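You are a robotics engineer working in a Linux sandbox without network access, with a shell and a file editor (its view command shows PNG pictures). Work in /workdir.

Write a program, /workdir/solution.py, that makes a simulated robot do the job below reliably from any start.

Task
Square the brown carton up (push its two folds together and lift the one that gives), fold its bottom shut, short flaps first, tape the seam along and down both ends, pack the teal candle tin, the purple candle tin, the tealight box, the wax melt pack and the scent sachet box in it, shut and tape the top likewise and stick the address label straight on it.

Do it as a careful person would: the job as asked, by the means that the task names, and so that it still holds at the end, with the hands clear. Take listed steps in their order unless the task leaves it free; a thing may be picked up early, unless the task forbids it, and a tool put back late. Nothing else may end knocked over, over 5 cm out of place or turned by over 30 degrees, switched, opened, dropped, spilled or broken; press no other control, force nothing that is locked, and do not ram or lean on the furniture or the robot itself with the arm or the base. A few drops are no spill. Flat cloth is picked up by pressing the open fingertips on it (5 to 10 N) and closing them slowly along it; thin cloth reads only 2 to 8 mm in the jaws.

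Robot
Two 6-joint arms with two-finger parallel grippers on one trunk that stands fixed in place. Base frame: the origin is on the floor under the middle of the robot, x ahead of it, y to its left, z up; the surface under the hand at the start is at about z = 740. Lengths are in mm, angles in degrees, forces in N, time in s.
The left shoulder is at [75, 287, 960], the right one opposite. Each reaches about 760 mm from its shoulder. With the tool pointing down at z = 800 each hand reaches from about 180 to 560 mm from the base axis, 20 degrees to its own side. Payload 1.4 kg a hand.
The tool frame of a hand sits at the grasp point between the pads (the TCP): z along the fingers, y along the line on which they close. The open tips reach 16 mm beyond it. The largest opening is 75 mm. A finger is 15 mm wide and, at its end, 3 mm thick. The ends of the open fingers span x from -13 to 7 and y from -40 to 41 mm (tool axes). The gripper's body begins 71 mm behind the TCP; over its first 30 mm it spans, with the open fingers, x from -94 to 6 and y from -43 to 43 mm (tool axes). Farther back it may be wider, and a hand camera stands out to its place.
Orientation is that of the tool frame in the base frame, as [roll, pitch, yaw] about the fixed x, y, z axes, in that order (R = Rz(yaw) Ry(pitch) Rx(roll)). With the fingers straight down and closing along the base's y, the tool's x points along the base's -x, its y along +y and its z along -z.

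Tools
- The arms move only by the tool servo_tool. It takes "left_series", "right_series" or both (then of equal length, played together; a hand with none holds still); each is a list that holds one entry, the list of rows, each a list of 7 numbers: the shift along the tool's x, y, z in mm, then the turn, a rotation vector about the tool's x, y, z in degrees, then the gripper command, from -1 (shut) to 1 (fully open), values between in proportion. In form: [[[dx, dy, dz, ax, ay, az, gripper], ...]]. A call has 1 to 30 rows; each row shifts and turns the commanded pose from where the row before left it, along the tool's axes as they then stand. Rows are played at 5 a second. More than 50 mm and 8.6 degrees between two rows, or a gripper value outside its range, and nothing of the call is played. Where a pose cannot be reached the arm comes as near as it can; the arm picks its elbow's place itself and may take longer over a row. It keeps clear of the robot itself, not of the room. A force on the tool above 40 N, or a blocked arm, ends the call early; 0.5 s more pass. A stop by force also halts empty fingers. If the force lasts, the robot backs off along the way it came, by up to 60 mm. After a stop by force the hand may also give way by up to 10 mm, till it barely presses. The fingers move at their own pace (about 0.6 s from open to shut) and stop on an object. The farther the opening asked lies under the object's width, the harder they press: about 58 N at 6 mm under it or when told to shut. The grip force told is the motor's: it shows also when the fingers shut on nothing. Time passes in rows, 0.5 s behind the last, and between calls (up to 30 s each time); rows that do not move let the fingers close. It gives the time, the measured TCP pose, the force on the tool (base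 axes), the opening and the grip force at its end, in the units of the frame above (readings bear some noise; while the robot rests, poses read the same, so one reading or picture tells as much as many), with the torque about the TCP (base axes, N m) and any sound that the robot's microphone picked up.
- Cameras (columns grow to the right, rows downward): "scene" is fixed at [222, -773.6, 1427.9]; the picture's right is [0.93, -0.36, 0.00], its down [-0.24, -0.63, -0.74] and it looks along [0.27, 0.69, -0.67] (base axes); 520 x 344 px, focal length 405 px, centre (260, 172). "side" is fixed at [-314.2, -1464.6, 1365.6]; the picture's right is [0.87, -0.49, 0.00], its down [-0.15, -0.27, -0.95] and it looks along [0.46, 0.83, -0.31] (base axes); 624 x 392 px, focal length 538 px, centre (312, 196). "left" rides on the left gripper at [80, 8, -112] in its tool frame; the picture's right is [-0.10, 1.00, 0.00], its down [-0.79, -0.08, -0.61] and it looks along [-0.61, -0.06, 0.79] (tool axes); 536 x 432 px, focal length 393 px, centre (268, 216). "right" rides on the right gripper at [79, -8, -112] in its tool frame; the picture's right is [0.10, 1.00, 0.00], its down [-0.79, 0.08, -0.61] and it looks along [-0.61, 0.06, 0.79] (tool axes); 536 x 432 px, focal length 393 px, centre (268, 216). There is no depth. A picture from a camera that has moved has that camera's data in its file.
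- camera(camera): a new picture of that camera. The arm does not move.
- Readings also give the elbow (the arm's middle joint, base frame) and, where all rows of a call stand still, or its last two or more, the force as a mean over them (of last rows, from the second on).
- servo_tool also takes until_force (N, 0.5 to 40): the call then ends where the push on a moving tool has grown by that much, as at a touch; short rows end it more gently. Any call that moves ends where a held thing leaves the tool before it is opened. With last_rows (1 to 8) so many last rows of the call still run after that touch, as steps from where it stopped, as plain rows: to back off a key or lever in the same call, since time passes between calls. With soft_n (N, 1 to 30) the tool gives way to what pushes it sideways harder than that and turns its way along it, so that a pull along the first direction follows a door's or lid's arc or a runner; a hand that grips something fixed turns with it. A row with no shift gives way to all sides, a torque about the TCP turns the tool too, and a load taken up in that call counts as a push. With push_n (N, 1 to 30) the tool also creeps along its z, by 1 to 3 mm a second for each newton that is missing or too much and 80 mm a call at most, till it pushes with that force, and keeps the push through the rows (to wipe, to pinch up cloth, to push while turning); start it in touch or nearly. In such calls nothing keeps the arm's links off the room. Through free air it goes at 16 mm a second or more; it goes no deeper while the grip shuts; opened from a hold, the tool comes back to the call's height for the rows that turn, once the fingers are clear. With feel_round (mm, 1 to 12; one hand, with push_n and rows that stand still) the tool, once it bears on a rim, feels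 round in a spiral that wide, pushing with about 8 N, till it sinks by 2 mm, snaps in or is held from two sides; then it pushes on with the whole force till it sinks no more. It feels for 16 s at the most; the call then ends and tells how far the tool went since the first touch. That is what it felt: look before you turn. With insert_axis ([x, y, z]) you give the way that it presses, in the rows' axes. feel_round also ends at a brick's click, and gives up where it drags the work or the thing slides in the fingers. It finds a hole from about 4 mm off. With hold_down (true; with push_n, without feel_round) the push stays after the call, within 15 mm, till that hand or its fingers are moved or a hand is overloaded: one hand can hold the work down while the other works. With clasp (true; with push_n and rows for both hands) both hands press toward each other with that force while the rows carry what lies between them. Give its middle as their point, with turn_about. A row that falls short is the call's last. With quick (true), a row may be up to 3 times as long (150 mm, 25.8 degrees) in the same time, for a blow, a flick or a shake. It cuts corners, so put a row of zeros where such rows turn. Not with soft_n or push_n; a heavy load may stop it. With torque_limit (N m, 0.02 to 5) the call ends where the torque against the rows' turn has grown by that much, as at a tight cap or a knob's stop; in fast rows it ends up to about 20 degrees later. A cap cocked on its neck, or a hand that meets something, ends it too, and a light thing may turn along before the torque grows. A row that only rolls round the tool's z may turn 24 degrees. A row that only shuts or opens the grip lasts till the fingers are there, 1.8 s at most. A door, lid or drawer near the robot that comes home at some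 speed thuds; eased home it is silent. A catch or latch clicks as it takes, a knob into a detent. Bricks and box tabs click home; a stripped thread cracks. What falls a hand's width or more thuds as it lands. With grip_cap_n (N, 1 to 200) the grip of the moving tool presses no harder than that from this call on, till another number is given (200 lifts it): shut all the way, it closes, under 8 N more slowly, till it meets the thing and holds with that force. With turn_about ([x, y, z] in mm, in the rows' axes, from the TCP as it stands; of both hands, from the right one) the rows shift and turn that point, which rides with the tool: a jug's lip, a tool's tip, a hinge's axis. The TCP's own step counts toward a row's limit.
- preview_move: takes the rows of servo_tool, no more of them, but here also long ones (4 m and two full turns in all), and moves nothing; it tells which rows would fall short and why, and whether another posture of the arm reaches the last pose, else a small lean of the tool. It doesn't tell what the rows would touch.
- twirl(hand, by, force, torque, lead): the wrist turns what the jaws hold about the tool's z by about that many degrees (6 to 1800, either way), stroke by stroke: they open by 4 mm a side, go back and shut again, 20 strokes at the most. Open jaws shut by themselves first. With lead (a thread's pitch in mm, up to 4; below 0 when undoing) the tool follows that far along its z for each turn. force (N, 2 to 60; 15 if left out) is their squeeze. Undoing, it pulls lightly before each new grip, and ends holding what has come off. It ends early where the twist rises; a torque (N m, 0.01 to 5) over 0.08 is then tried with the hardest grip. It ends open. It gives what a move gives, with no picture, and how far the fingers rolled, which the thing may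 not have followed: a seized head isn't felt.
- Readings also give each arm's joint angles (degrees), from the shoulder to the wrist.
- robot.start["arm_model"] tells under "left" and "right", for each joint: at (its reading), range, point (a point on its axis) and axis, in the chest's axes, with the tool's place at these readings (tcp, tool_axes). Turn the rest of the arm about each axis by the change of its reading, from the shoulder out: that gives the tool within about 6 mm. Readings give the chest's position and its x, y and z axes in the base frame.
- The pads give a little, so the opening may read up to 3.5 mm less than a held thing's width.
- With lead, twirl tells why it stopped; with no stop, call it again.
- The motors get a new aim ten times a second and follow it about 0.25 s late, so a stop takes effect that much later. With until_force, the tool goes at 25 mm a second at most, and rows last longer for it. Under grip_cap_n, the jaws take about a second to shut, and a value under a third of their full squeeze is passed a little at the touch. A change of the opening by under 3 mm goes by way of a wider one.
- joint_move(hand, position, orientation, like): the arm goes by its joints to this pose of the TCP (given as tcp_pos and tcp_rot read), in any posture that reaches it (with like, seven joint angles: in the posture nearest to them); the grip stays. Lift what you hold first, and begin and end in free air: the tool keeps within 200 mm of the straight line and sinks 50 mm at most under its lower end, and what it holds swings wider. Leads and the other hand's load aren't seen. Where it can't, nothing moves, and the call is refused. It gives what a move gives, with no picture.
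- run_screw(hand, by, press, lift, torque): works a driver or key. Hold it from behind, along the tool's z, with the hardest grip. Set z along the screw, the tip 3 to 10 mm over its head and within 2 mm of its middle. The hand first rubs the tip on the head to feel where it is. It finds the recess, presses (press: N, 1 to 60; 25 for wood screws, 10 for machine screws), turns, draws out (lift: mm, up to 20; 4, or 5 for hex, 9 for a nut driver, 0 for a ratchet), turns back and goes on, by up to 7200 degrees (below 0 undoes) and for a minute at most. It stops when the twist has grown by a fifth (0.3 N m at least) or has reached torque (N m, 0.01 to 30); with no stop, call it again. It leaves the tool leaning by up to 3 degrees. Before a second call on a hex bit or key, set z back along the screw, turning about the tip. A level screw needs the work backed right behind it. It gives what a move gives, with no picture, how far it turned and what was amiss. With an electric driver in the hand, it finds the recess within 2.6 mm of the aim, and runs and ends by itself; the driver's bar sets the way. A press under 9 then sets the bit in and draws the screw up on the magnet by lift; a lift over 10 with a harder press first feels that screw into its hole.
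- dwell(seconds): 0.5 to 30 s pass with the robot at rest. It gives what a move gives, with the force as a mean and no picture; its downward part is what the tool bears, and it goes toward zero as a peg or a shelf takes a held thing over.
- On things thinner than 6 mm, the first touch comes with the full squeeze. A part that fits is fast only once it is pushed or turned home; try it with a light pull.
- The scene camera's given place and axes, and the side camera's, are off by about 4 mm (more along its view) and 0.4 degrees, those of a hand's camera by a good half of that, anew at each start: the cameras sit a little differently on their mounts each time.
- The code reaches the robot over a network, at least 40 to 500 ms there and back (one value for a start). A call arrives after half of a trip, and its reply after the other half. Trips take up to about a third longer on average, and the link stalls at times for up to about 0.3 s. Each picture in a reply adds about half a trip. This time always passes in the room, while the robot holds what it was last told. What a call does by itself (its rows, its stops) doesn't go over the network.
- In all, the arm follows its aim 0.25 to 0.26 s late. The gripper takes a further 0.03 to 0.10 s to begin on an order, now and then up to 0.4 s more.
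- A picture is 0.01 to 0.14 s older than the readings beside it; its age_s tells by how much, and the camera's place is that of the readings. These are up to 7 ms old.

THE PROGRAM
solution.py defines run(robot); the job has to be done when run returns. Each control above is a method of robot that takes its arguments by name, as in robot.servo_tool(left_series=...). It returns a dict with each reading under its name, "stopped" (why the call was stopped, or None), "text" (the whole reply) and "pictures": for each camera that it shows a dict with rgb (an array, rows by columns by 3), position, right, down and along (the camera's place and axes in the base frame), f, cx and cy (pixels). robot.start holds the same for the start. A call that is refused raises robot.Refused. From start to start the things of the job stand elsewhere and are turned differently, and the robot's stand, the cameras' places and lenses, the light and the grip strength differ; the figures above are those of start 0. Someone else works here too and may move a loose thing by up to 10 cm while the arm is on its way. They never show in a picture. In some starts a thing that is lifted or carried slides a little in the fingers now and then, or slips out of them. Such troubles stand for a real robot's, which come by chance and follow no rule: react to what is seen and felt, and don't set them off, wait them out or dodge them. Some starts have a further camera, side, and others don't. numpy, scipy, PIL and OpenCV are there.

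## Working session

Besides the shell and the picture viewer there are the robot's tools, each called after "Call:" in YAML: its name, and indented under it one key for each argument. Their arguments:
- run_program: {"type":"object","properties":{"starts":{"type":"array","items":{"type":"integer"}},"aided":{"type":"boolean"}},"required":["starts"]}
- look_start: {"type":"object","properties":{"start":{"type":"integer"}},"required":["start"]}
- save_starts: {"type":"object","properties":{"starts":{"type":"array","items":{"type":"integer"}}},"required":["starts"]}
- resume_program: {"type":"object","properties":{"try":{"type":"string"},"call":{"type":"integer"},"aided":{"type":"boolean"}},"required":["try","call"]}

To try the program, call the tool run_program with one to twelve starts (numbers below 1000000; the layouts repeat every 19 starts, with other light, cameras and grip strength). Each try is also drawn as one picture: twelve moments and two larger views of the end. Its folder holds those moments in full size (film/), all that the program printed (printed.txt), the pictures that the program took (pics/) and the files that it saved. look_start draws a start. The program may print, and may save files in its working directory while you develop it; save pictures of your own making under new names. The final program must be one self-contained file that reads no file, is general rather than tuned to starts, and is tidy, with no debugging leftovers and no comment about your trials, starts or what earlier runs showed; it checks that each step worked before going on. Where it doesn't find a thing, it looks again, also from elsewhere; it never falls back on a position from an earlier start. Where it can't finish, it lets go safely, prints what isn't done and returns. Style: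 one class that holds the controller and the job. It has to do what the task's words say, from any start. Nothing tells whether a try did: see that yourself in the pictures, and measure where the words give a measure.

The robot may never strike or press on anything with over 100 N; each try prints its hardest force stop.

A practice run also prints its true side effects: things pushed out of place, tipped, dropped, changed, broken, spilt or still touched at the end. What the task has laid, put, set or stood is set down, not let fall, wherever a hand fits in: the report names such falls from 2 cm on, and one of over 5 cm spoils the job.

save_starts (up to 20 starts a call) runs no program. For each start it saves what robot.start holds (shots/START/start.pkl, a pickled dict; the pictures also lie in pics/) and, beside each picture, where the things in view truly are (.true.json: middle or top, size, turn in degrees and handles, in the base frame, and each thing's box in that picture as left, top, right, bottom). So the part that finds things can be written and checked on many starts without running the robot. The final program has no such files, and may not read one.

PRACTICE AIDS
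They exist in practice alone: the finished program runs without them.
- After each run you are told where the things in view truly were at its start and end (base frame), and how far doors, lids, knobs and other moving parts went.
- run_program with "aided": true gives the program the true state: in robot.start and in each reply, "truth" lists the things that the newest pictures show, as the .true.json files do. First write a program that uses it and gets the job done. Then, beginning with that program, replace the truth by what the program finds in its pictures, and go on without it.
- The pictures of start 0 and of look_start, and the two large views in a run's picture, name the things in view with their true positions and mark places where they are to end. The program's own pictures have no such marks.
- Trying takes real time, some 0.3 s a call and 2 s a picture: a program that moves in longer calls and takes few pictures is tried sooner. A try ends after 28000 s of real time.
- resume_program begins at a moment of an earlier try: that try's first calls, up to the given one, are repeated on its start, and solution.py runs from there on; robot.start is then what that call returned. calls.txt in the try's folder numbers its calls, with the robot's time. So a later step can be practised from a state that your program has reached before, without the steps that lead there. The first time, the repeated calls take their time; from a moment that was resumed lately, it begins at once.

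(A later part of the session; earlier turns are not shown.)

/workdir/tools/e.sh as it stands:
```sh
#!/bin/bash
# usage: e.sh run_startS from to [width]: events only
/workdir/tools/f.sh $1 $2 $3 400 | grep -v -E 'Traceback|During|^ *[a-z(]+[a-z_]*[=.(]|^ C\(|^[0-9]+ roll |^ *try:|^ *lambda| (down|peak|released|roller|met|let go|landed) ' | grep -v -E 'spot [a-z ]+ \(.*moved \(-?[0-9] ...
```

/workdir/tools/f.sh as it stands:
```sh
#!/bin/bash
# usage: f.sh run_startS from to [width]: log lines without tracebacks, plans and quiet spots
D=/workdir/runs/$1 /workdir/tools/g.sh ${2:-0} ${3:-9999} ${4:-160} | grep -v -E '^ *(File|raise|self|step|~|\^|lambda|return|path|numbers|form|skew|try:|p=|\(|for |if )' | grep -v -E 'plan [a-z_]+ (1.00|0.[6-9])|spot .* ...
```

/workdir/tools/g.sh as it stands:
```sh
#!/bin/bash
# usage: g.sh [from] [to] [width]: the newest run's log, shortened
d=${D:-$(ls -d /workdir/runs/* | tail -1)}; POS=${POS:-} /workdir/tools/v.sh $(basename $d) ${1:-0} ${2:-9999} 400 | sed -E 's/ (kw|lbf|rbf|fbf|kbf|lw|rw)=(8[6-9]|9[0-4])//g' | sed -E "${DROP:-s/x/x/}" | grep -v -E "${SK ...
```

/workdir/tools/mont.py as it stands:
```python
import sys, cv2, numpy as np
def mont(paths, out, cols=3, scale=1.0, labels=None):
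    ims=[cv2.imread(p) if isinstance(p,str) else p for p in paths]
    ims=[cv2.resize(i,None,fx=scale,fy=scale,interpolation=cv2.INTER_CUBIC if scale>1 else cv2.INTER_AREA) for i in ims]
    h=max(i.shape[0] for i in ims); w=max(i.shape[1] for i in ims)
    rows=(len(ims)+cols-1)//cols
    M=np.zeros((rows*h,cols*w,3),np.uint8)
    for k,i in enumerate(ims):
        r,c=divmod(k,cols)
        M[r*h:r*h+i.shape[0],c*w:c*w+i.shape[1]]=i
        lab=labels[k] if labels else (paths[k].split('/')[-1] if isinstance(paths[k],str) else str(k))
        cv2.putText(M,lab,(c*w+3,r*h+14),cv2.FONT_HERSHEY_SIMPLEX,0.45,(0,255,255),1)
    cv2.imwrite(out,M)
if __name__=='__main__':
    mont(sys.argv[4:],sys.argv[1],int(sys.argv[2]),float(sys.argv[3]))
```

```bash
cd /workdir; tools/f.sh 114_start104 520 600 210 | head -50; echo =====; grep -n "#####" runs/114_start106/log.txt | cut -c1-50 | tail -2; tools/f.sh 114_start106 615 700 230 | head -40
```

```text
524 spot tealight box (358 63 -40) moved (56 15 0) 0.93 2.00 err (-4 -1 -0)
527 spot tealight box (360 64 -40) moved (2 1 1) 0.65 1.00 err (-2 0 0)
533 took tealight box 41.6 C(460 -108 792)y-56t90 c(-34 40 26)y60t0 c(20 35 25)y2t6
535 spot carton (392 -143 -57) moved (-11 13 -1) 0.91 0.53 err (-6 10 -1)
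540 rims [] C(460 -108 792)y-56t90 c(-34 40 26)y60t0 c(20 35 25)y2t6 t(-15 15 233)y-1t12
540 rims [np.int64(2), np.int64(3)] C(460 -108 792)y-56t90 c(-34 40 26)y60t0 c(20 35 25)y2t6 t(-15 15 233)y-1t12
 STOP 543 stopped in row 7 (right hand): force
543 low [0. 0. 0.] C(460 -108 792)y-56t90 c(-34 40 26)y60t0 c(20 35 25)y2t6 t(-18 -10 130)y-2t2
545 rims [] C(460 -108 792)y-56t90 c(-34 40 26)y60t0 c(20 35 25)y2t6 t(-10 21 221)y-2t11
545 rims [np.int64(-1), np.int64(1)] C(460 -108 792)y-56t90 c(-34 40 26)y60t0 c(20 35 25)y2t6 t(-10 21 221)y-2t11
 STOP 549 stopped in row 7 (right hand): force
549 low [0. 0. 0.] C(460 -108 792)y-56t90 c(-34 40 26)y60t0 c(20 35 25)y2t6 t(-15 -14 130)y-2t2
551 rims [] C(460 -108 792)y-56t90 c(-34 40 26)y60t0 c(20 35 25)y2t6 t(-11 14 221)y-2t12
551 rims [np.int64(-1), np.int64(1)] C(460 -108 792)y-56t90 c(-34 40 26)y60t0 c(20 35 25)y2t6 t(-11 14 221)y-2t12
 STOP 555 stopped in row 7 (right hand): force
555 low [0. 0. 0.] C(460 -108 792)y-56t90 c(-34 40 26)y60t0 c(20 35 25)y2t6 ltf=-6 t(-23 -12 128)y-2t3
556 trouble Traceback (most recent call last):
packer.Failed: the tealight box does not go into the carton
 C(460 -108 792)y-56t90 c(-34 40 26)y60t0 c(20 35 25)y2t6 t(-13 15 221)y-2t11
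566 put tealight box [ 0.2 1.4 -4.2] C(460 -108 792)y-56t90 c(-34 40 26)y60t0 c(20 35 25)y2t6
580 took tealight box 41.6 C(460 -108 792)y-56t90 c(-34 40 26)y60t0 c(20 35 25)y2t6
586 rims [] C(460 -108 792)y-56t90 c(-34 40 26)y60t0 c(20 35 25)y2t6 t(-19 15 233)y-1t12
586 rims [np.int64(1), np.int64(2)] C(460 -108 792)y-56t90 c(-34 40 26)y60t0 c(20 35 25)y2t6 t(-19 15 233)y-1t12
 STOP 589 stopped in row 6 (right hand): force
589 low [0. 0. 0.] C(460 -108 792)y-56t90 c(-34 40 26)y60t0 c(20 35 25)y2t6 ltf=-3 t(-21 -9 130)y-2t2
591 rims [] C(460 -108 792)y-56t90 c(-34 40 26)y60t0 c(20 35 25)y2t6 t(-18 20 218)y-1t12
591 rims [np.int64(-1), np.int64(1)] C(460 -108 792)y-56t90 c(-34 40 26)y60t0 c(20 35 25)y2t6 t(-18 20 218)y-1t12
 STOP 594 stopped in row 7 (right hand): force
594 low [0. 0. 0.] C(460 -108 792)y-56t90 c(-34 40 26)y60t0 c(20 35 25)y2t6 ltf=-4 t(-22 -11 130)y-2t2
596 rims [] C(460 -108 792)y-56t90 c(-34 40 26)y60t0 c(20 35 25)y2t6 t(-16 13 222)y-1t11
596 rims [np.int64(-1), np.int64(1)] C(460 -108 792)y-56t90 c(-34 40 26)y60t0 c(20 35 25)y2t6 t(-16 13 222)y-1t11
 STOP 599 stopped in row 7 (right hand): force
599 low [0. 0. 0.] C(460 -108 792)y-56t90 c(-34 40 26)y60t0 c(20 35 25)y2t6 ltf=-5 t(-21 -12 128)y-2t3
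600 trouble Traceback (most recent call last):
packer.Failed: the tealight box does not go into the carton
 C(460 -108 792)y-56t90 c(-34 40 26)y60t0 c(20 35 25)y2t6 t(-18 20 224)y-2t12
=====
203:##### wax call 555 t 1023.1 wall ser:40/237/80
220:##### scent call 608 t 1116.2 wall ser:44/284/
632 held [[0.9, 1.3, 1.2, 1.1, 0.7, 1.0, 0.5, 1.0], [5.4, 2.6, 3.5, 2.7, 4.1, 7.6, 6.8, 11.0]] miss [1. 4.] C(494 -179 792)y-65t90 c(-31 47 26)y-79t0 c(24 40 25)y85t7 ltf=-22 rtf=92 s(-17 35 59)y3t11 t(0 -25 25)y0t0 w(-27 -26 55)y
633 let go C(488 -176 792)y-66t90 c(-30 47 26)y-79t3 c(24 41 25)y85t7 ltf=-7 rtf=51 s(-16 37 55)y2t3 t(-0 -25 25)y0t0 w(-27 -25 55)y-3t0
636 spot carton (459 -228 27) moved (67 -63 81) 0.79 0.47 err (39 -17 -88)
636 plan folding 0.48 [-28. -54. 76. 0. -68. 10. 13. -9. -12.] 1.2s
639 spot carton (421 -213 116) moved (-38 15 89) 0.93 0.68 err (2 -2 2)
639 plan folding -1.17 [-28. -54. 70. 0. 110. 7. 12. -20. 33.] 3.4s
 why left slack 4@0 q[63. 70. 39. -9. 99. 3.]; solid 50 table ball -10 moment 1; touched -12 7 ball -16 moment 10; gap -7@6
 why right slack -1@0 q[ 45. 32. 72. 89. 94. -63.]; solid 59 table ball -49 moment 10; touched 9 3 ball -39 moment 10; gap -7@6
639 trouble Traceback (most recent call last):
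 [(yaw - 1, yaw, yaw + 1), pitches, (-1, 0, 1), *STANCES[3:]], offset)
packer.Failed: there is no room for the hands at the carton
 C(488 -176 792)y-66t90 c(-30 47 26)y-79t3 c(24 41 25)y85t7 ltf=-7 rtf=51 s(-16 37 55)y2t3 t(-0 -25 25)y0t0 w(-27 -25 55)y-3t0
643 plan shove -5.74 [ 20. -45. -25. 22. 42. -25.] 0.5s
 why left slack -99@0 q[ 63. nan nan nan 107. -141.]; gap nan@0
 why right slack -60@3 q[ 36. 27. 114. 29. 106. 178.]; solid 86 poster ball -9 moment 10; touched -70 0 ball -30 moment 6; gap nan@0
643 trouble Traceback (most recent call last):
packer.Failed: there is no room for the hands at the carton
 C(488 -176 792)y-66t90 c(-30 47 26)y-79t3 c(24 41 25)y85t7 s(-16 37 55)y2t3 t(-0 -25 25)y0t0 w(-27 -25 55)y-3t0
644 plan shove -5.74 [ 20. -45. -25. 20. -45. 26.] 0.6s
 why left slack -99@0 q[ 63. nan nan nan 107. -140.]; gap nan@0
 why right slack -3@2 q[ 36. 42. 87. 69. 88. -121.]; solid 78 poster ball -9 moment 5; touched -33 0 ball -10 moment 1; gap nan@0
644 trouble Traceback (most recent call last):
packer.Failed: there is no room for the hands at the carton
 C(488 -176 792)y-66t90 c(-30 47 26)y-79t3 c(24 41 25)y85t7 s(-16 37 55)y2t3 t(-0 -25 25)y0t0 w(-27 -25 55)y-3t0
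651 gun 21.6 C(488 -176 792)y-66t90 c(-30 47 26)y-79t3 c(24 41 25)y85t7 rtf=51 s(-16 37 55)y2t3 t(-0 -25 25)y0t0 w(-27 -25 55)y-3t0
```

```bash
cd /workdir; tools/e.sh 114_start103 200 345 150 | head -40; echo ===== 102; grep "#####" runs/114_start102/log.txt | cut -d' ' -f2,4,6 | tr '\n' ';'; echo; echo ==== 110;  grep "#####" runs/114_start110/log.txt | cut -d' ' -f2,4,6 | tr '\n' ';'; echo; tools/f.sh 114_start106 600 633 200 | cut -c1-150 | head -20
```

```text
##### shut call 200 t 338.1
207 gun 22.0 C(336 -207 866)y-50t90 fbf=49
228 shoved 8.2 C(335 -199 869)y-54t89 kbf=53
240 seam 5.0 -0.6 0.103 0.006 C(336 -199 866)y-54t90
246 gun 21.5 C(336 -199 866)y-54t90
 sound 248 thud
 STOP 249 stopped in row 1 (right hand): the held thing left the tool; the commanded pose is now the measured one
 !! 284 left row 4 (row 4: joint 4 at its end (1 is at the shoulder); short by 11.0 mm and 0.0 degrees) 
286 spot carton (411 -149 -59) moved (8 8 -4) 0.87 1.00 err ?
297 shoved 8.7 C(335 -194 867)y-56t90 G(549 -366 827)t90
310 seam 12.0 1.1 0.089 0.007 C(335 -196 866)y-56t90
344 spot tape gun (492 -388 20) moved (93 211 -14) 0.30 1.27 err (-57 -22 77)
===== 102
survey 35 90.3;square 148 260.7;upend 169 314.3;far 207 403.5;shut 227 440.7;tape 349 674.1;upright 407 828.7;teal 456 916.5;purple 507 1012.6;tealight 554 1098.4;wax 704 1387.1;scent 754 1492.5;near2 820 1620.2;shut2 844 1662.5;
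==== 110
survey 32 74.5;square 228 411.4;upend 294 606.8;far 333 697.7;shut 349 730.6;tape 466 954.8;upright 546 1157.4;teal 592 1239.2;purple 621 1291.1;tealight 649 1337.2;wax 710 1454.4;scent 759 1545.6;near2 940 1930.4;shut2 978 2010.7;
605 put scent sachet box [-1.2 -1.4 -2.9] C(455 -115 792)y-56t90 c(-31 47 26)y-80t0 c(25 40 25)y85t7 s(-19 34 61)y-1t18 t(0 -24 25)y0t0 w(-24 -20 55)y
608 shown scent sachet box 2944.0 C(455 -115 792)y-56t90 c(-29 48 26)y-80t3 c(25 40 25)y85t7 s(-17 36 56)y2t3 t(0 -24 25)y0t0 w(-26 -26 55)y-4t0
##### scent call 608 t 1116.2 wall ser:44/284/93s cam:8/0/5s serF:1/8/8s cpu 1s
610 spot carton (395 -161 -55) moved (-6 -11 -0) 0.93 1.00 err ?
632 held [[0.9, 1.3, 1.2, 1.1, 0.7, 1.0, 0.5, 1.0], [5.4, 2.6, 3.5, 2.7, 4.1, 7.6, 6.8, 11.0]] miss [1. 4.] C(494 -179 792)y-65t90 c(-31 47 26)y-79t0 
633 let go C(488 -176 792)y-66t90 c(-30 47 26)y-79t3 c(24 41 25)y85t7 ltf=-7 rtf=51 s(-16 37 55)y2t3 t(-0 -25 25)y0t0 w(-27 -25 55)y-3t0
```

```bash
cd /workdir; ls runs/114_start97/*.jpg | head -30 | tr '\n' ' '; ls runs/114_start104/*5[2-9][0-9]*.jpg | tr '\n' ' '; ls runs/114_start106/*6[0-4][0-9]*.jpg | tr '\n' ' '; sed -n '/def survey/,/def spot/p' src/c_survey.py; grep -n "SLOTS\|SWERVES\|^GRIPS" -A2 src/a_sight.py | head -20; sed -n '/^def consensus/,/^def [a-bd-z]/p;/^def match/,/^def [a-ln-z]/p' src/a_sight.py
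```

```text
runs/114_start97/v034_right.jpg runs/114_start97/v049_right.jpg runs/114_start97/v052_right.jpg runs/114_start97/v054_right.jpg runs/114_start97/v070_right.jpg runs/114_start97/v075_left.jpg runs/114_start97/v091_left.jpg runs/114_start97/v094_left.jpg runs/114_start97/v111_left.jpg runs/114_start97/v113_scene.jpg runs/114_start97/v115_right.jpg runs/114_start97/v117_scene.jpg runs/114_start97/v119_scene.jpg runs/114_start97/v121_scene.jpg runs/114_start97/v141_scene.jpg runs/114_start97/v143_right.jpg runs/114_start97/v145_scene.jpg runs/114_start97/v147_right.jpg runs/114_start97/v149_scene.jpg runs/114_start97/v151_right.jpg runs/114_start97/v153_scene.jpg runs/114_start97/v155_right.jpg runs/114_start97/v157_scene.jpg runs/114_start97/v162_scene.jpg runs/114_start97/v164_right.jpg runs/114_start97/v166_scene.jpg runs/114_start97/v168_right.jpg runs/114_start97/v170_scene.jpg runs/114_start97/v173_scene.jpg runs/114_start97/v176_right.jpg runs/114_start104/v520_right.jpg runs/114_start104/v522_right.jpg runs/114_start104/v524_scene.jpg runs/114_start104/v527_right.jpg runs/114_start104/v535_scene.jpg runs/114_start104/v575_right.jpg runs/114_start104/v582_scene.jpg runs/114_start106/v610_scene.jpg runs/114_start106/v613_scene.jpg runs/114_start106/v636_scene.jpg runs/114_start106/v639_scene.jpg runs/114_start106/v643_scene.jpg runs/114_start106/v644_scene.jpg runs/114_start106/v646_right.jpg     def survey(self):
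        """Finds all things and calibrates arms and cameras on them."""
        self.blocks['unknown'] = [block((500, 0, TABLE), np.eye(3), (400, 900, 85)),
                                  block((800, -200, TABLE), np.eye(3), (220, 600, 340))]
        for hand in HANDS:
            self.park(hand)
        views = [self.look('scene')]
        self.find_poster(views)
        seen = {name: consensus(views, *shape, self.behind) for name, shape in self.shapes.items()}
        seen = {name: vec(*found[0][1][:2], TABLE) for name, found in seen.items() if found}
        goods = np.median([seen[name] for name in GOODS if name in seen] + [vec(self.behind - 300, 120, TABLE)], 0)
        middle = seen.get(CARTON, vec(self.behind - 320, -260, TABLE))
        right = seen.get(GUN, vec(self.behind - 250, -570, TABLE))
        between = (goods + middle) / 2
        for hand, looks in (('left', ((goods, (0, 10, 0)), (goods, (75, 0, 0)), (goods, (-70, 5, 0)),
                                      (goods, (20, 20, 35)), (between, (-10, 15, -30)), (between, (30, 30, 0)))),
                            ('right', ((right, (0, 15, 0)), (middle, (-70, 0, 0)), (middle, (10, 10, 30)),
                                       (between, (70, 5, 0)), (goods, (0, 35, 0)), (between, (-20, 15, -30))))):
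            views += [self.peek(hand, target, stance=stance) for target, stance in looks]
            self.park(hand)
        self.calibrate(views)
        self.find_poster(views)
        for name in self.shapes:
            if name not in self.places:
                self.seek(name)
        self.find_edges(views)
        del self.blocks['unknown']
        self.places[CARTON][2] = wrap(self.places[CARTON][2] + 90, 180) - 90
        self.places[LABEL][2] = wrap(self.places[LABEL][2], 180)
        for name, place in self.places.items():
            self.note(name, place)

    def spot(self, name, views, needed=0.62):
286:SLOTS = {TEAL: (-38, 36, 8, -18, 12), PURPLE: (16, 34, 8, 183, 16), TEALIGHTS: (-5, -26, 8, 180, -2),
287-         WAX: (-20, -23, 44, 0, -8), SACHET: (-14, 35, 46, 0, 16)}
288-# How far the hand swerves above a slot to pass the goods beside it: along, across and in roll
289:SWERVES = {PURPLE: (6, 0, 0), TEALIGHTS: (0, -4, -4)}
290-# The pitch and the offset of the grips with which the hand gets them there
291:GRIPS = {TEAL: (-15, 4), PURPLE: (-12, 2), TEALIGHTS: (-9, -15), WAX: (-10, -4), SACHET: (-13, -8)}
def match(views, colour, parts):
    """How well a thing agrees with a colour along its outline (1 at best), and the share of that which is seen."""
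    inner, outer, share = [], [], 0.0
    for view in views:
        size = magnification(view, parts)
        outlines = [project(view, part) for part in parts]
        ring = []
        for spots in outlines:
            corners = spots[cv2.convexHull(np.float32(spots), returnPoints=False)[:, 0]]
            closed = np.vstack([corners, corners[:1]])
            run = np.concatenate([[0], np.cumsum(np.linalg.norm(np.diff(closed, axis=0), axis=1))])
            stops = np.linspace(0, run[-1], 61)
            ring.append(np.stack([np.interp(stops, run, closed[:, k]) for k in (0, 1)], -1))
        middles = np.vstack([(spots[1:] + spots[:-1]) / 2 for spots in ring])
        steps = np.vstack([np.diff(spots, axis=0) for spots in ring])
        normals = steps[:, ::-1] * (1, -1) / (np.linalg.norm(steps, axis=1)[:, None] + 1e-9) * (1.5 + 3 * size)
        bare = np.min([outside(middles + normals, spots) for spots in outlines], 0) > 0
        columns, rows = np.round(np.stack([middles - normals, middles + normals])[:, bare]).astype(int).transpose(2, 0, 1)
        height, width = view.clear.shape
        columns, rows = np.clip(columns, 0, width - 1), np.clip(rows, 0, height - 1)
        seen = (view.clear[rows, columns] > 1).all(0)
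        within, without = patches(view, colour)[0][rows, columns][:, seen]
        inner += list(within)
        outer += list(without)
        share += seen.mean()
    return (np.mean(np.array(inner) > np.array(outer)) if inner else 0.0), share


def cover(view, colour, parts):
def consensus(views, colour, parts, behind):
    """The (view, place) finds of a thing that agree with each other, the most telling one first.

    What lies at a greater x than behind is no part of the job.
    """
    found = [(view, *find) for view in views for find in search(view, colour, parts) if find[0][0] < behind]
    if not found:
        return []
    spots = np.array([place[:2] for _, place, _ in found])
    marks = vec(*[mark for *_, mark in found]) ** 2
    gaps = np.linalg.norm(spots[:, None] - spots, axis=-1)
    best = found[(marks * (1 + 3 * np.exp(-(gaps / 45) ** 2) @ marks)).argmax()][1]
    period = 360 if len(parts) > 1 else 180 if len(parts[0]) < 24 else 1
    agreeing = {}
    for view, place, mark in sorted(found, key=lambda find: (find[1] is not best, -find[2])):
        if np.linalg.norm((place - best)[:2]) < 60 and abs(wrap(place[2] - best[2], period)) < 15:
            agreeing.setdefault(id(view), (view, place))
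    return list(agreeing.values())


# Each thing's colour and its convex parts
TEAL, PURPLE, TEALIGHTS, WAX, SACHET = ('teal candle tin', 'purple candle tin', 'tealight box', 'wax melt pack',
                                        'scent sachet box')
CARTON, GUN, LABEL = 'carton', 'tape gun', 'label'
GOODS = (TEAL, PURPLE, TEALIGHTS, WAX, SACHET)
SHAPES = {TEAL: ('teal', [drum(26, 0, 38)]), PURPLE: ('purple', [drum(26, 0, 38)]),
          TEALIGHTS: ('yellow', [prism(82, 42, 0, 36)]), WAX: ('pink', [prism(90, 46, 0, 24)]),
          SACHET: ('green', [prism(60, 40, 0, 22)]), CARTON: ('brown', [prism(362, 250, 0, 9)]),
          GUN: ('red', [drum(37, 50, 52, (35, 8)), prism(131, 21, 12, 41, (-91, -18))]),
          LABEL: ('white', [prism(102, 62, 74, 75)])}
# The goods, when they lie on another side
TIPPED = {**dict.fromkeys((TEAL, PURPLE), [[drum(26, -19, 19)[np.arange(48) % 6 < 2] @ rx(90) + 26 * UP]]),
          TEALIGHTS: [[prism(82, 36, 0, 42)], [prism(42, 36, 0, 82)]], WAX: [[prism(90, 24, 0, 46)]],
          SACHET: [[prism(60, 22, 0, 40)], [prism(40, 22, 0, 60)]]}
# The room that things take up, where that is more than their colour shows
BULK = {GUN: [prism(116, 116, 0, 58, (35, 8)), prism(131, 24, 0, 42, (-91, -18)), prism(110, 70, 0, 54, (112, -32))],
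        LABEL: [prism(122, 120, 0, 75, (35, 0)), prism(100, 60, 72, 77)]}
LOOKOUTS = [('left', (330, 300)), ('left', (560, 300)), ('left', (700, 120)), ('right', (640, -80)),
            ('right', (330, -30)), ('right', (560, -620)), ('right', (350, -620)), ('right', (450, -300))]
# The goods' slots: along and across the carton, over the table, and the hand's yaw and roll there.
# They leave room for the right short flap to swing down, so the flat goods lie on the others.
SLOTS = {TEAL: (-38, 36, 8, -18, 12), PURPLE: (16, 34, 8, 183, 16), TEALIGHTS: (-5, -26, 8, 180, -2),
         WAX: (-20, -23, 44, 0, -8), SACHET: (-14, 35, 46, 0, 16)}
# How far the hand swerves above a slot to pass the goods beside it: along, across and in roll
SWERVES = {PURPLE: (6, 0, 0), TEALIGHTS: (0, -4, -4)}
# The pitch and the offset of the grips with which the hand gets them there
GRIPS = {TEAL: (-15, 4), PURPLE: (-12, 2), TEALIGHTS: (-9, -15), WAX: (-10, -4), SACHET: (-13, -8)}
```

```bash
cd /workdir; ls runs/114_start104/pics | grep png | awk -F_ '$1>=560 && $1<=700' | tr '\n' ' ' | cut -c1-400; python3 tools/mont.py view/a.png 3 0.9 runs/114_start97/v113_scene.jpg runs/114_start97/v115_right.jpg runs/114_start97/v119_scene.jpg runs/114_start106/v613_scene.jpg runs/114_start106/v636_scene.jpg runs/114_start104/v535_scene.jpg; tools/f.sh 114_start106 608 633 260 | cut -c1-200; tools/e.sh 114_start110 759 990 150 | cut -c1-150 | sed -E 's/ [ctsw]\([-0-9 ]*\)y[-0-9]*t[0-9]*//g' | head -40
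```

```text
562_right.png 564_right.png 566_scene.png 569_right.png 577_scene.png 582_right.png 587_right.png 593_right.png 618_right.png 625_scene.png 629_right.png 634_right.png 639_right.png 660_right.png 668_scene.png 674_right.png 678_right.png 683_right.png 
608 shown scent sachet box 2944.0 C(455 -115 792)y-56t90 c(-29 48 26)y-80t3 c(25 40 25)y85t7 s(-17 36 56)y2t3 t(0 -24 25)y0t0 w(-26 -26 55)y-4t0
##### scent call 608 t 1116.2 wall ser:44/284/93s cam:8/0/5s serF:1/8/8s cpu 1s
610 spot carton (395 -161 -55) moved (-6 -11 -0) 0.93 1.00 err ?
632 held [[0.9, 1.3, 1.2, 1.1, 0.7, 1.0, 0.5, 1.0], [5.4, 2.6, 3.5, 2.7, 4.1, 7.6, 6.8, 11.0]] miss [1. 4.] C(494 -179 792)y-65t90 c(-31 47 26)y-79t0 c(24 40 25)y85t7 ltf=-22 rtf=92 s(-17 35 59)y3t11 
633 let go C(488 -176 792)y-66t90 c(-30 47 26)y-79t3 c(24 41 25)y85t7 ltf=-7 rtf=51 s(-16 37 55)y2t3 t(-0 -25 25)y0t0 w(-27 -25 55)y-3t0
759 shown scent sachet box 2672.0 C(460 -164 792)y-61t90
##### scent call 759 t 1545.6
779 held [[1.8, 2.7, 3.0, 2.5, 2.4, 1.5, 2.3, 1.1], [5.9, 5.2, 4.6, 3.2, 2.4, 1.2, 2.8, 1.9]] miss [3. 1.] C(484 -205 792)y-64t90 c
783 spot carton (416 -243 -65) moved (19 -34 -5) 0.87 0.92 err (0 -2 -1)
783 plan folding 0.40 [-29. -61. 58. -0. -48. 14. 16. 16. 33.] 4.0s
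797 held [[0.1, 1.1, 0.4, 1.6, 0.6, 1.0, 0.5, 0.9], [2.4, 2.0, 0.7, 1.0, 1.5, 2.2, 4.4, 6.9]] miss [1. 4.] C(515 -268 792)y-71t90 c
801 spot carton (439 -295 -72) moved (21 -49 -9) 0.91 0.95 err (1 -4 0)
801 plan folding 0.29 [-29. -63. 59. -1. -57. 16. 14. 1. 27.] 4.1s
 why left slack 30@9 q[48. 54. 73. -4. 76. -8.]; solid 71 label ball -36 moment 10; touched 3 7 ball -40 moment 10; gap 34@8
 why right slack 14@0 q[-23. 42. 55. 71. 78. 36.]; solid 59 table ball -49 moment 10; touched 9 3 ball -41 moment 2; gap 34@8
814 held [[0.8, 2.3, 0.4, 1.8, 3.2, 2.0, 0.7, 0.6], [0.6, 0.4, 1.8, 0.7, 0.5, 3.3, 4.8, 6.7]] miss [1. 4.] C(535 -330 792)y-78t90 c
818 spot carton (459 -349 -82) moved (20 -53 -11) 0.87 1.00 err (2 -5 -1)
828 spot carton (453 -355 -84) moved (-6 -5 -2) 0.62 1.78 err (-4 -10 -3)
840 shoved 3.8 C(492 -160 792)y-68t90 ltf=-4 rtf=68
844 spot carton (423 -194 -68) moved (18 6 -5) 0.92 1.00 err ?
856 held [[2.5, 3.7, 4.0, 5.2, 4.6, 5.1, 5.2, 1.8], [5.9, 6.3, 5.2, 3.9, 0.9, 2.1, 1.2, 2.4]] miss [3. 4.] C(506 -196 792)y-69t90 c
860 spot carton (436 -228 -70) moved (13 -33 -2) 0.89 0.93 err (1 -2 -1)
860 plan folding 0.50 [-29. -68. 68. -0. -57. 10. 18. 20. 42.] 1.3s
873 held [[1.9, 1.6, 2.5, 3.6, 3.7, 2.9, 1.9, 2.8], [2.4, 3.5, 2.2, 2.3, 1.2, 0.2, 1.6, 2.5]] miss [1. 2.] C(523 -234 792)y-70t90 c
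877 spot carton (453 -268 -69) moved (17 -38 -1) 0.94 0.83 err (2 -6 1)
890 held [[2.9, 3.0, 2.1, 2.7, 3.2, 2.7, 3.3, 0.4], [6.1, 4.8, 4.1, 3.8, 3.4, 3.2, 3.2, 5.3]] miss [3. 2.] C(539 -276 792)y-72t90 c
895 spot carton (469 -309 -71) moved (16 -41 -2) 0.85 1.00 err (2 -6 1)
906 shoved 2.6 C(478 -161 792)y-64t90 rtf=71
923 held [[1.5, 1.3, 2.3, 3.6, 2.8, 2.9, 2.7, 1.1], [0.8, 0.6, 0.2, 1.0, 3.7, 3.6, 4.2, 3.2]] miss [2. 4.] C(496 -197 792)y-66t90 c
937 held [[1.5, 2.6, 3.4, 3.0, 4.8, 2.7, 4.3, 13.0]] miss [ 1. 11.] C(558 -218 792)y-86t90 ktf=7 rtf=75 s(-25 33 
##### near2 call 940 t 1930.4
949 spot carton (480 -230 -87) moved (68 -28 -23) 0.76 1.69 err ?
949 plan folding 0.08 [ 45. -18. 59. -11. 110. 7. -34. -20. 11.] 2.4s
 why left slack 8@0 q[ 46. 60. 47. 7. 107. 7.]; solid 71 label ball -10 moment 1; touched 1 7 ball -42 moment 1; gap 25@8
 why right slack 12@1 q[ 24. -2. 148. -0. 86. -82.]; solid 97 table ball -50 moment 1; touched 13 5 ball -41 moment 2; gap 25@8
976 held [[20.9, 20.8, 21.6, 21.9, 11.2, 7.6, 12.3, 13.8]] miss [8. 1.] C(554 -215 792)y-86t90 ftf=73 rtf=88 s(-23
##### shut2 call 978 t 2010.7
```

View /workdir/view/a.png

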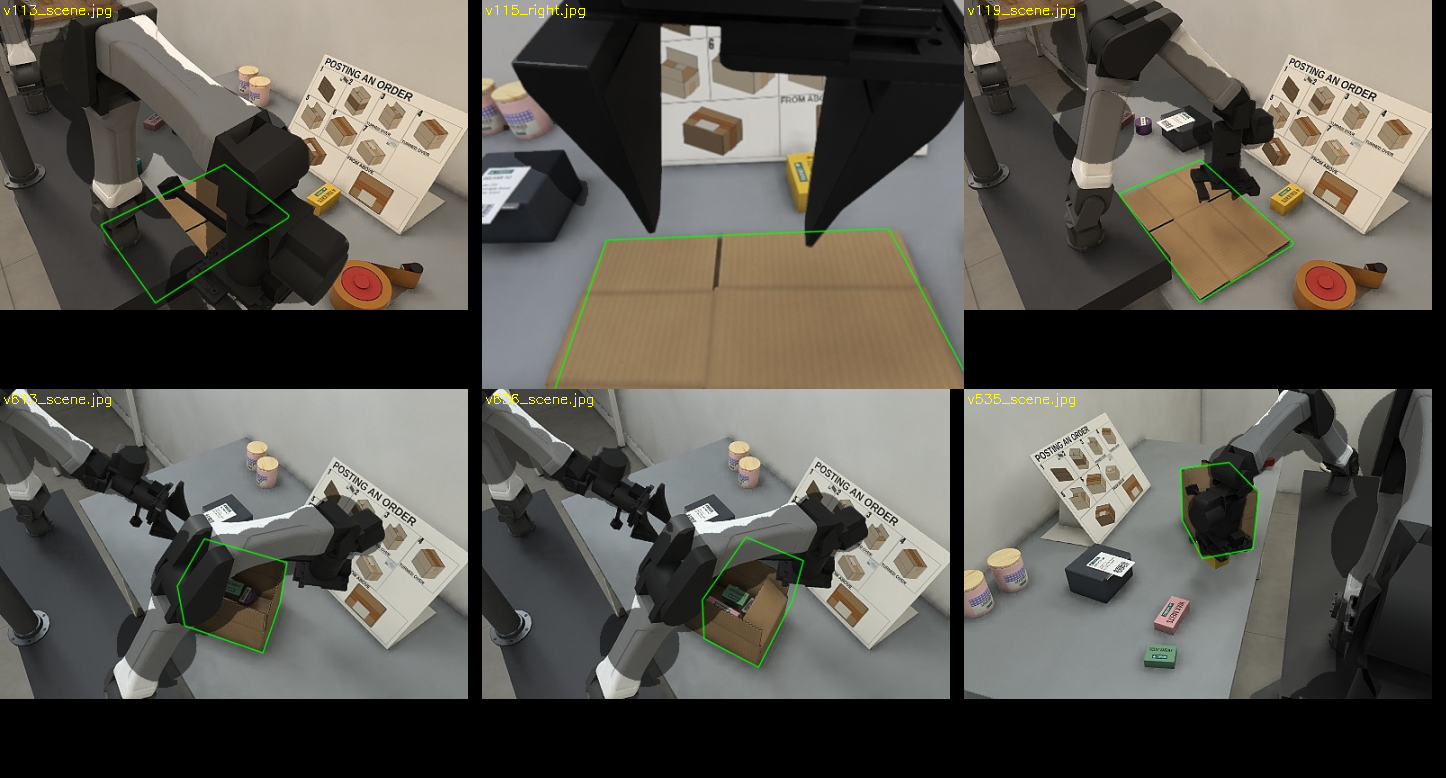

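```bash
cd /workdir; S='s/ [ctsw]\([-0-9 ]*\)y[-0-9]*t[0-9]*//g; s/ (kw|lw|rw|lbf|rbf|fbf|kbf)=[-0-9]+//g; s/, / /g'; for d in runs/114_* runs/108_*; do awk '/##### scent/{f=1} /##### near2/{f=0} f' $d/log.txt | grep -E "held \[\[.*\], \[|plan folding" | head -2 | sed -E "$S; s/ plan folding//; s/ +/ /g; s/ [0-9.]+s$//" | tr '\n' ' ' | cut -c1-290; echo " ${d:5}"; done | grep held; ls runs/114_start110/film; tools/e.sh 114_start102 844 1170 150 | sed -E "$S" | head -36
```

```text
766 0.67 [-29. -54. 65. -1. -42. 14. 14. 4. 32.] 781 held [[2.9 4.3 4.3 4.6 4.6 4.6 5.3 5.8] [5.3 4.6 3.6 2.8 2.8 3.8 3.2 4.2]] miss [3. 3.] L(400 -78 841)(-0 0 6) R(464 -218 798)(-1 2 4) C(456 -113 792)y-54t90 ltf=92 rtf=157 
757 0.62 [-29. -53. 67. -0. -34. 15. 15. -11. 30.] 777 held [[2.8 4.5 3.8 2.3 6.8 3.4] [5.8 2.4 3.4 3.7 4.3 16.4]] miss [13. 43.] L(424 -38 851)(-2 8 3) R(480 -153 828)(2 -4 14) C(508 -121 792)y-56t90 ltf=15 rtf=82 
715 0.66 [-29. -57. 65. -1. -39. 15. 14. 6. 32.] 732 held [[2.3 4.1 4.5 5.3 6.0 4.8 4.8 5.4] [4.9 4.6 4.0 2.8 3.1 2.4 1.7 3.7]] miss [3. 4.] L(414 -68 841)(-1 0 7) R(469 -211 799)(-2 1 4) C(466 -113 792)y-57t90 ltf=88 rtf=150 
610 0.60 [-28. -56. 65. -1. -42. 14. 15. 6. 31.] 632 held [[0.9 1.3 1.2 1.1 0.7 1.0 0.5 1.0] [5.4 2.6 3.5 2.7 4.1 7.6 6.8 11.0]] miss [1. 4.] L(399 -74 838)(-0 1 -0) R(465 -217 801)(-6 5 12) C(494 -179 792)y-65t90 ltf=-22 rtf=92 
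641 0.64 [-28. -56. 63. -1. -38. 15. 14. 17. 31.] 660 held [[4.0 5.6 5.4 5.2 7.4 4.4 5.6 6.4] [3.3 4.7 2.7 2.4 2.0 3.2 3.6 5.4]] miss [2. 3.] L(388 -76 840)(1 -1 6) R(445 -219 797)(-0 3 0) C(451 -135 792)y-57t90 ltf=104 rtf=142 
761 0.61 [-28. -60. 64. -0. -46. 15. 14. 1. 31.] 779 held [[1.8 2.7 3.0 2.5 2.4 1.5 2.3 1.1] [5.9 5.2 4.6 3.2 2.4 1.2 2.8 1.9]] miss [3. 1.] L(414 -120 840)(-1 1 1) R(463 -267 798)(-3 1 1) C(484 -205 792)y-64t90 rtf=120 
928 0.62 [-28. -62. 67. -0. -52. 13. 11. 7. 32.] 945 held [[0.8 2.6 1.4 2.7 2.7 2.6 5.4 6.5] [7.9 4.1 5.6 4.3 4.3 2.1 4.3 5.4]] miss [3. 5.] L(414 -90 840)(0 0 6) R(456 -235 797)(-3 2 3) C(453 -147 792)y-63t90 ltf=98 rtf=142 
672 0.58 [-29. -63. 60. -0. -49. 14. 12. 12. 33.] 687 held [[2.5 4.5 5.7 6.3 5.8 6.5 5.7 5.7] [5.1 4.8 3.5 2.9 4.7 3.5 2.8 4.2]] miss [4. 5.] L(420 -105 841)(-1 1 5) R(457 -252 798)(-2 1 4) C(468 -157 792)y-63t90 FEEDER(-3 15 0) ltf=102 rtf=144 
638 0.63 [-28. -55. 65. -0. -43. 13. 13. 7. 32.] 654 held [[1.0 2.7 2.4 3.4 3.1 5.1 5.8 6.0] [7.5 2.0 2.6 2.6 2.0 0.9 2.0 3.2]] miss [2. 4.] L(389 -70 840)(1 -1 6) R(449 -209 798)(-1 0 5) C(449 -117 792)y-55t90 ltf=104 rtf=146 
861 0.60 [-28. -55. 63. -0. -45. 14. 13. -2. 31.] 880 held [[4.1 4.1 4.5 4.0 3.8 3.4 5.3 5.9] [3.6 5.6 4.3 3.9 5.0 4.9 5.1 5.1]] miss [4. 5.] L(399 -76 841)(-0 0 7) R(458 -216 798)(-3 0 5) C(456 -121 792)y-54t90 ltf=91 rtf=145 
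609 0.65 [-28. -55. 68. -1. -38. 15. 17. 6. 34.] 628 held [[1.5 2.9 2.8 2.3 2.3 3.2 6.2 7.6] [8.1 5.6 4.4 2.9 1.6 1.1 1.6 9.1]] miss [1. 5.] L(401 -69 839)(0 -2 5) R(463 -208 801)(-11 3 18) C(468 -117 792)y-53t90 ltf=101 rtf=134 
642 0.65 [-29. -58. 66. -0. -41. 15. 15. 5. 30.] 659 held [[4.7 3.8 7.0 6.4 5.7 6.2 5.1 6.4] [4.9 4.3 3.7 3.2 4.2 4.8 4.4 3.5]] miss [3. 3.] L(402 -102 841)(0 -1 6) R(456 -247 797)(0 2 3) C(465 -151 792)y-58t90 ltf=96 rtf=157 
653 0.60 [-29. -54. 63. -0. -35. 18. 14. 6. 33.] 673 held [[2.6 3.3 5.2 3.8 3.9 3.8 5.5 6.4] [5.7 2.0 3.0 4.1 3.5 2.2 3.5 4.5]] miss [2. 2.] L(434 -27 840)(0 -0 6) R(498 -169 797)(-2 4 1) C(492 -77 792)y-55t90 ltf=106 rtf=142 
710 0.63 [-28. -55. 67. -0. -47. 13. 21. 14. 33.] 728 held [[2.2 2.6 3.9 4.3 3.9 3.8 5.4 5.7] [4.6 4.2 3.6 2.8 3.9 4.9 4.7 5.6]] miss [1. 3.] L(447 -29 838)(1 -0 5) R(508 -173 797)(-5 4 0) C(508 -84 792)y-57t90 ltf=102 rtf=149 
641 0.56 [-28. -54. 63. 0. -38. 18. 13. 5. 17.] 659 held [[2.3 2.9 3.9 2.3 2.8 2.6 5.5 6.1] [6.4 4.8 3.9 2.8 3.4 1.4 1.5 2.1]] miss [3. 5.] L(402 -56 841)(0 -0 6) R(462 -194 798)(-3 1 4) C(468 -103 792)y-55t90 ltf=94 rtf=144 
667 0.64 [-29. -60. 64. -0. -44. 14. 14. 10. 31.] 683 held [[1.1 1.6 2.5 2.9 3.5 3.8 6.5 7.3] [6.0 3.0 2.8 3.4 2.4 1.7 3.0 4.1]] miss [3. 5.] L(404 -64 841)(0 -1 6) R(452 -207 798)(-0 3 2) C(460 -119 792)y-58t90 ltf=103 rtf=138 
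616 0.62 [-29. -64. 61. -0. -48. 13. 15. 10. 33.] 633 held [[4.0 4.3 6.3 5.4 6.4 5.6 5.1 5.9] [5.1 4.2 3.3 3.4 3.9 3.2 1.8 4.6]] miss [3. 5.] L(403 -113 841)(-0 0 4) R(439 -260 797)(-3 2 1) C(454 -169 792)y-63t90 ltf=96 rtf=141 
706 0.61 [-28. -56. 68. -0. -44. 12. 16. -7. 33.] 728 held [[1.3 2.1 3.6 5.0 9.6 12.2 12.0 16.0] [6.3 2.7 3.2 4.9 2.4 1.2 2.3 4.0]] miss [7. 1.] L(394 -63 845)(1 -0 13) R(457 -204 798)(-2 2 2) C(466 -124 792)y-56t90 ltf=107 rtf=136 
883 0.65 [-29. -53. 61. -1. 97. 30. -15. 18. 29.] 899 held [[1.5 1.9 2.3 3.4 2.5 3.9 5.1 6.3] [4.6 4.3 6.0 7.9 7.6 8.9 7.6 7.6]] miss [4. 4.] L(432 -27 841)(-1 1 6) R(497 -162 799)(-3 2 3) C(499 -76 792)y-54t90 ltf=99 rtf=142 
00_0s.png
01_469s.png
02_949s.png
03_1306s.png
04_1627s.png
05_1755s.png
06_1937s.png
07_2061s.png
08_2130s.png
09_2238s.png
10_2274s.png
11_2353s.png
##### shut2 call 844 t 1662.5
860 shoved 9.1 C(525 -171 792)y-70t90 ktf=46 ltf=88 rtf=88
864 spot carton (447 -202 -70) moved (12 -2 -6) 0.95 1.00 err ?
885 shoved 7.6 C(526 -171 792)y-69t90 ktf=46 ltf=88 rtf=88
889 spot carton (448 -202 -69) moved (13 -2 -5) 0.95 1.00 err ?
897 seam -3.0 -0.3 0.117 0.007 C(526 -171 792)y-69t90 ftf=90 ktf=90 ltf=90 rtf=90 t(-2 -26 25)y-1
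926 shoved 5.3 C(524 -171 792)y-69t90 ktf=53 ltf=88 rtf=88
930 spot carton (446 -203 -69) moved (11 -3 -5) 0.95 1.00 err ?
944 shoved 4.9 C(525 -174 792)y-69t90 ftf=52 ktf=53 ltf=88 rtf=88 w(-15 -22 66)
948 spot carton (447 -206 -69) moved (12 -6 -5) 0.93 1.00 err ?
958 seam -2.5 -0.3 0.115 0.007 C(525 -174 792)y-69t90 ftf=90 ktf=90 ltf=90 rtf=90 t(-2 -26 25)y-1
987 shoved 6.1 C(525 -173 792)y-69t90 ftf=52 ktf=53 ltf=88 rtf=88 w(-15 -22 66)
991 spot carton (447 -205 -69) moved (12 -5 -5) 0.93 1.00 err ?
1003 shoved 5.6 C(524 -174 792)y-68t90 ktf=53 ltf=88 rtf=88
1008 spot carton (447 -207 -68) moved (12 -7 -4) 0.92 1.00 err ?
1018 seam -2.5 -0.3 0.122 0.007 C(524 -174 792)y-68t90 ftf=89 ktf=90 ltf=90 rtf=90 t(-2 -26 25)y-
1046 shoved 6.4 C(523 -173 792)y-68t90 ftf=52 ktf=53 ltf=88 rtf=88 w(-16 -23 66
1051 spot carton (445 -206 -68) moved (10 -6 -4) 0.93 1.00 err ?
1061 seam -3.5 -0.6 0.114 0.007 C(523 -173 792)y-68t90 ftf=90 ktf=90 ltf=90 rtf=90 t(-3 -26 25)y-
1098 shoved 6.4 C(524 -171 792)y-67t90 ktf=53 ltf=88 rtf=88
1102 spot carton (447 -206 -66) moved (12 -6 -2) 0.95 1.00 err ?
1112 seam -2.0 -0.3 0.117 0.007 C(524 -171 792)y-67t90 ftf=90 ktf=90 ltf=90 rtf=90 t(-2 -25 25)y0
 !! 1128 left row 6 (row 6: joint 4 at its end (1 is at the shoulder); short by 6.0 mm and 0.0 degrees) 
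1142 shoved 8.1 C(522 -172 792)y-68t90 ftf=52 ktf=53 ltf=88 rtf=88 w(-16 -23 66)
1146 spot carton (445 -206 -67) moved (10 -6 -3) 0.90 1.00 err ?
1154 seam -3.0 -0.6 0.115 0.007 C(522 -172 792)y-68t90 ftf=90 ktf=90 ltf=90 rtf=90 t(-3 -26 25)y0
CAPPED
```

```bash
cd /workdir; sed -n '/def taping/,$p' src/f_carton.py; sed -n '/def calibrate/,/def peek/p' src/c_survey.py
```

```text
    def taping(self, along, height, lean, push=0, press=0):
        """The aim that has the gun's roller at this point of the seam, where it exerts these forces."""
        yaw = self.places[CARTON][2]
        rot = gun_rotation(yaw, lean) @ tool(*self.mount[1:])
        roller = self.on_carton(along, 0, height)
        pose = roller - rot @ self.roller, rot
        return loaded('right', pose, (roller, rz(yaw) @ vec(push, 0, -press))) if push or press else pose

    def align_roller(self):
        """Finds with the left camera where the roller truly is, by the tape that runs round it."""
        self.roller = (ROLLER - GUN_GRIP) @ tool(*self.mount[1:])
        self.travel('right', self.taping(150, 25, 0))
        for _ in range(3):
            self.settle('right', self.taping(145, 20, 0))
            view = self.look('left')
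            pos, rot = self.pose('right')
            spots = points(*np.meshgrid(np.arange(-35, 6, 5), -12, np.arange(-70, 71), indexing='ij'))[:, 0]
            spots = pos + (self.roller + spots @ tool(*self.mount[1:])) @ rot.T
            taped = np.nan_to_num(sample(view, coloured(view, 'tape'), spots), nan=0.4).mean(0)
            marks = np.convolve(taped, [-1] * 10 + [1] * 48 + [-1] * 10, 'same')
            off = marks.argmax() - 70.5
            self.log('roller', off, marks.max().round(1))
            if marks.max() < 15:
                raise Slipped
            self.roller += vec(0, 0, off) @ tool(*self.mount[1:])
            if abs(off) < 4:
                return

    def roll(self, *aim):
        """Leads the roller to an aim of taping and steers it back to the seam. Returns where it has got to."""
        if self.move('right', self.taping(*aim), step=8):
            raise Failed('the tape gun was stopped')
        axes = rz(self.places[CARTON][2])
        pos, rot = self.pose('right')
        along, across, height = (pos + rot @ self.roller - self.on_carton(0, 0, 0)) @ axes
        self.sag['right'] -= 0.4 * np.clip(across, -5, 5) * axes[:, 1]
        self.log('roll', vec(*aim).round(1), vec(along, across, height).round(), self.force('right') @ axes, self.state.get('heard', '')[:8])
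        return along, height

    def heard(self, sound):
        return sound in self.state.get('heard', '')

    def hold_flaps(self):
        """Presses both long flaps down with the left hand's open fingers."""
        def make(pitch, along):
            return {'left': at_tip(self.on_carton(along, 0, vec(75, 20, 3)), tool(self.places[CARTON][2], pitch))}

        numbers = self.approach(CARTON, make, [(37, 40, 43), (-65, -60, -50)], lambda: self.obstacles(CARTON),
                                lambda: [], OPEN)
        above, low, down = spelled(make, numbers)['left']
        self.settle('left', above)
        self.move('left', low, step=10)
        self.set_grip('left', 50)
        self.move('left', pushing('left', down, -6 * UP), pushing('left', down, -19 * UP), step=5)
        self.holding.add('left')
        self.reshape((153, self.top, 90))
        self.find_seam()
        self.log('down')
        return down

    def find_seam(self):
        """Corrects the carton's place by the line that the left camera sees between the pressed flaps."""
        view = self.look('left')
        along, across = np.arange(-90, 91, 6), np.arange(-30, 30.1, 0.5)
        shade = sample(view, view.hsv[..., 2], self.on_carton(along[:, None], across, CARD))
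        lines = np.minimum(np.nan_to_num(np.abs(shade / ndimage.median_filter(shade, (1, 21)) - 1)), 0.15)
        middles, slopes = np.meshgrid(np.arange(-20, 20.1, 0.5), np.arange(-0.1, 0.101, 0.005))
        columns = np.round(2 * (middles[..., None] + slopes[..., None] * along - across[0])).astype(int)
        marks = lines[np.arange(len(along)), columns].mean(-1)
        middle, slope = middles.flat[marks.argmax()], slopes.flat[marks.argmax()]
        self.log('seam', middle, np.degrees(slope).round(1), marks.max().round(3), np.median(marks).round(3))
        if marks.max() > 0.045:
            self.note(CARTON, vec(*self.on_carton(0, middle, 0)[:2], self.places[CARTON][2] + np.degrees(slope)))

    def hold_aside(self, down):
        """Takes the left hand out of the gun's way, to press on the carton beside the seam."""
        path = [self.taping(*row) for row in filled(TAPING, 2)]

        def make(along, *stance):
            pos, rot = at_tip(self.on_carton(along, 60, 3 + np.zeros(len(path))), tool(*stance))
            return {'left': (pos, rot), 'right': tuple(np.array(parts) + 0 * like for parts, like
                                                       in zip(zip(*path), (pos, rot)))}

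        numbers, _ = self.plan(make, [(-85, -20, 50), (-110, -35, 30), (0, 25, 60), (-75, -30, 10)],
                               self.obstacles(CARTON), self.blocks[CARTON], 0)
        aside = spelled(make, numbers)['left'][0]
        back = -rz(self.places[CARTON][2])[:, 0]
        self.move('left', down, shifted(down, 22 * UP + 5 * back), shifted(down, 42 * UP + 30 * back), step=10)
        self.gather({'left': shifted(aside, 30 * UP)})
        self.move('left', aside, pushing('left', aside, -12 * UP), pushing('left', aside, -25 * UP), step=8)
        return aside

    def tape_up(self):
        """Lays the tape up the right end and over its edge. Returns the height at which the roller runs on the top.

        The push is eased at the edge, where the soft arm would else shoot on over the top.
        """
        low = max(-68, 43 - self.top)
        self.settle('right', self.taping(145, low, 0), step=15)
        self.roll(125, low, 0, -1)
        wall = self.roll(120, low, 0, -2.5)[0]
        for height in (low, -44, -21):
            self.roll(wall - 3, height, 0, -5.5)
        for height in (-21, *range(-10, 35, 4)):
            along, level = self.roll(wall, height, 0, -2.3)
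            if along < wall - 14:
                break
        level = self.roll(along, level, 3, 0, 6)[1]
        for lift in (0, 4, 8):
            along, height = self.roll(45, level + lift, 12, 0, 6.5)
            if along < 65:
                return height
        raise Failed('the tape gun did not get over the edge')

    def tape_down(self, level):
        """Lays the tape along the top and down the left end, and tilts the gun till its blade cuts it."""
        for along, _, lean in filled(TAPING[:4], 2)[1:]:
            level = self.roll(along, level, lean, 0, 6.5)[1]
        for along in range(-95, -165, -5):
            wall, height = self.roll(along, level, lean, 0, 6.5)
            if height < level - 5.5:
                break
        self.roll(wall + 3, level - 27, lean)
        wall = self.roll(along - 9, level - 27, lean, 2)[0]
        push = 5.5
        for aim in np.linspace(level - 28, level - 76, 4):
            wall, height = self.roll(wall, aim, lean, push)
            if height > aim + 20:
                self.roll(wall - 12, aim, lean)
                wall, height = self.roll(wall - 3, aim, lean, push)
            if wall > along + 30:
                raise Failed('the tape gun did not get down the left end')
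            push += 0.6 * (not self.heard('rip'))
        for lean, lift in ((56, 0), (50, 0), (44, 0), (38, 0), (35, 5), (32, 10), (27, 17)):
            self.roll(wall, aim + lift, lean, push)
            if self.heard('snap'):
                break
        self.move('right', self.taping(wall - 30, aim + 10, 45), step=12)

    def tape(self):
        """Tapes the seam and both its ends, while the left hand holds the carton."""
        down = self.hold_flaps()
        self.take_gun([(-43, -42, -41), (179, 180, 181), (-16, -15, -14)])
        self.align_roller()
        level = self.tape_up()
        self.holding.add('right')
        aside = self.hold_aside(down)
        self.tape_down(level)
        self.move('left', aside, shifted(aside, 40 * UP), step=15)
        self.holding.clear()
        self.log('taped')
        self.park('left')
        self.lay_gun(self.places[GUN])

    def contrasts(self, ends=False):
        """How much stronger and redder the colour is where the tape belongs than beside it: on top, and on the ends."""
        across, depths = np.arange(-57, 58, 3), np.arange(12, 37, 4)[:, None]
        left = self.peek('left', self.on_carton(-HALF_LONG * ends, 0, -20), 330, (0, 35, 0))
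        self.park('left')
        scene = self.look('scene')
        parts = [(self.on_carton(np.arange(-90, 91, 15)[:, None], across, CARD), (scene, left))]
        if ends:
            right = self.peek('right', self.on_carton(HALF_LONG, 0, -20), 330, (100, 20, 0))
            parts += [(self.on_carton(HALF_LONG, across, -depths), (scene, right)),
                      (self.on_carton(-HALF_LONG, across, -depths), (left,))]
        contrasts = []
        for spots, views in parts:
            strengths = np.ma.masked_invalid([sample(view, view.hsv @ (-0.04, 1, 0), spots) for view in views])
            contrast = strengths[..., abs(across) < 16].mean(-1) - strengths[..., abs(across) > 35].mean(-1)
            contrasts.append(contrast.max(0).filled(0.2))
        self.log('tape contrast', *[str(np.int32(100 * contrast)) for contrast in contrasts])
        return contrasts

    def taped(self):
        """Tells whether the tape shows all along the seam and down both ends."""
        self.locate()
        return np.concatenate(self.contrasts(True)).min() > 0.08
    def calibrate(self, views):
        """Finds the things, and the errors of arms and cameras that make all views agree on their places."""
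        sights = []
        for name, (colour, parts) in self.shapes.items():
            found = consensus(views, colour, parts, self.behind)
            if found:
                self.places[name] = found[0][1]
                sights += [(view, name, rim(view, colour, placed(parts, place), 5)) for view, place in found]
        self.adjust(views, sights)
        sights = []
        for name, place in self.places.items():
            colour, parts = self.shapes[name]
            for view in views:
                agreed, share = match([view], colour, placed(parts, place))
                if agreed > 0.5 and share > 0.2:
                    sights.append((view, name, rim(view, colour, placed(parts, place), 3)))
        self.adjust(views, sights)

    def adjust(self, views, sights):
        """Refines errors and places so that each (view, thing, rim) fits."""
        values = {**self.error, **self.places}
        ends = np.cumsum([len(value) for value in values.values()])
        spans = {name: slice(end - len(values[name]), end) for name, end in zip(values, ends)}
        known = {}

        def residuals(numbers):
            keys = [(k, *numbers[spans[view.name]], *numbers[spans[name]]) for k, (view, name, _) in enumerate(sights)]
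            for key, (view, name, pixels) in zip(keys, sights):
                if key not in known:
                    view.camera = true_camera(view, numbers[spans[view.name]])
                    known[key] = misfit(view, pixels[::len(pixels) // 40 + 1],
                                        placed(self.shapes[name][1], numbers[spans[name]]))
            return np.concatenate([known[key] for key in keys])

        places = np.concatenate(list(self.places.values()))
        spread = np.concatenate([ARM_SPREAD, ARM_SPREAD, SCENE_SPREAD]) / 10
        numbers = refine(residuals, np.concatenate(list(values.values())), np.concatenate([0 * spread, places]),
                         np.concatenate([spread, np.full(len(places), 20)]), 7)
        for name, span in spans.items():
            (self.error if name in self.error else self.places)[name] = numbers[span]
        for view in views:
            view.camera = true_camera(view, self.error[view.name])

    def peek(self, hand, target, distance=380, stance=(0, 15, 0)):
```

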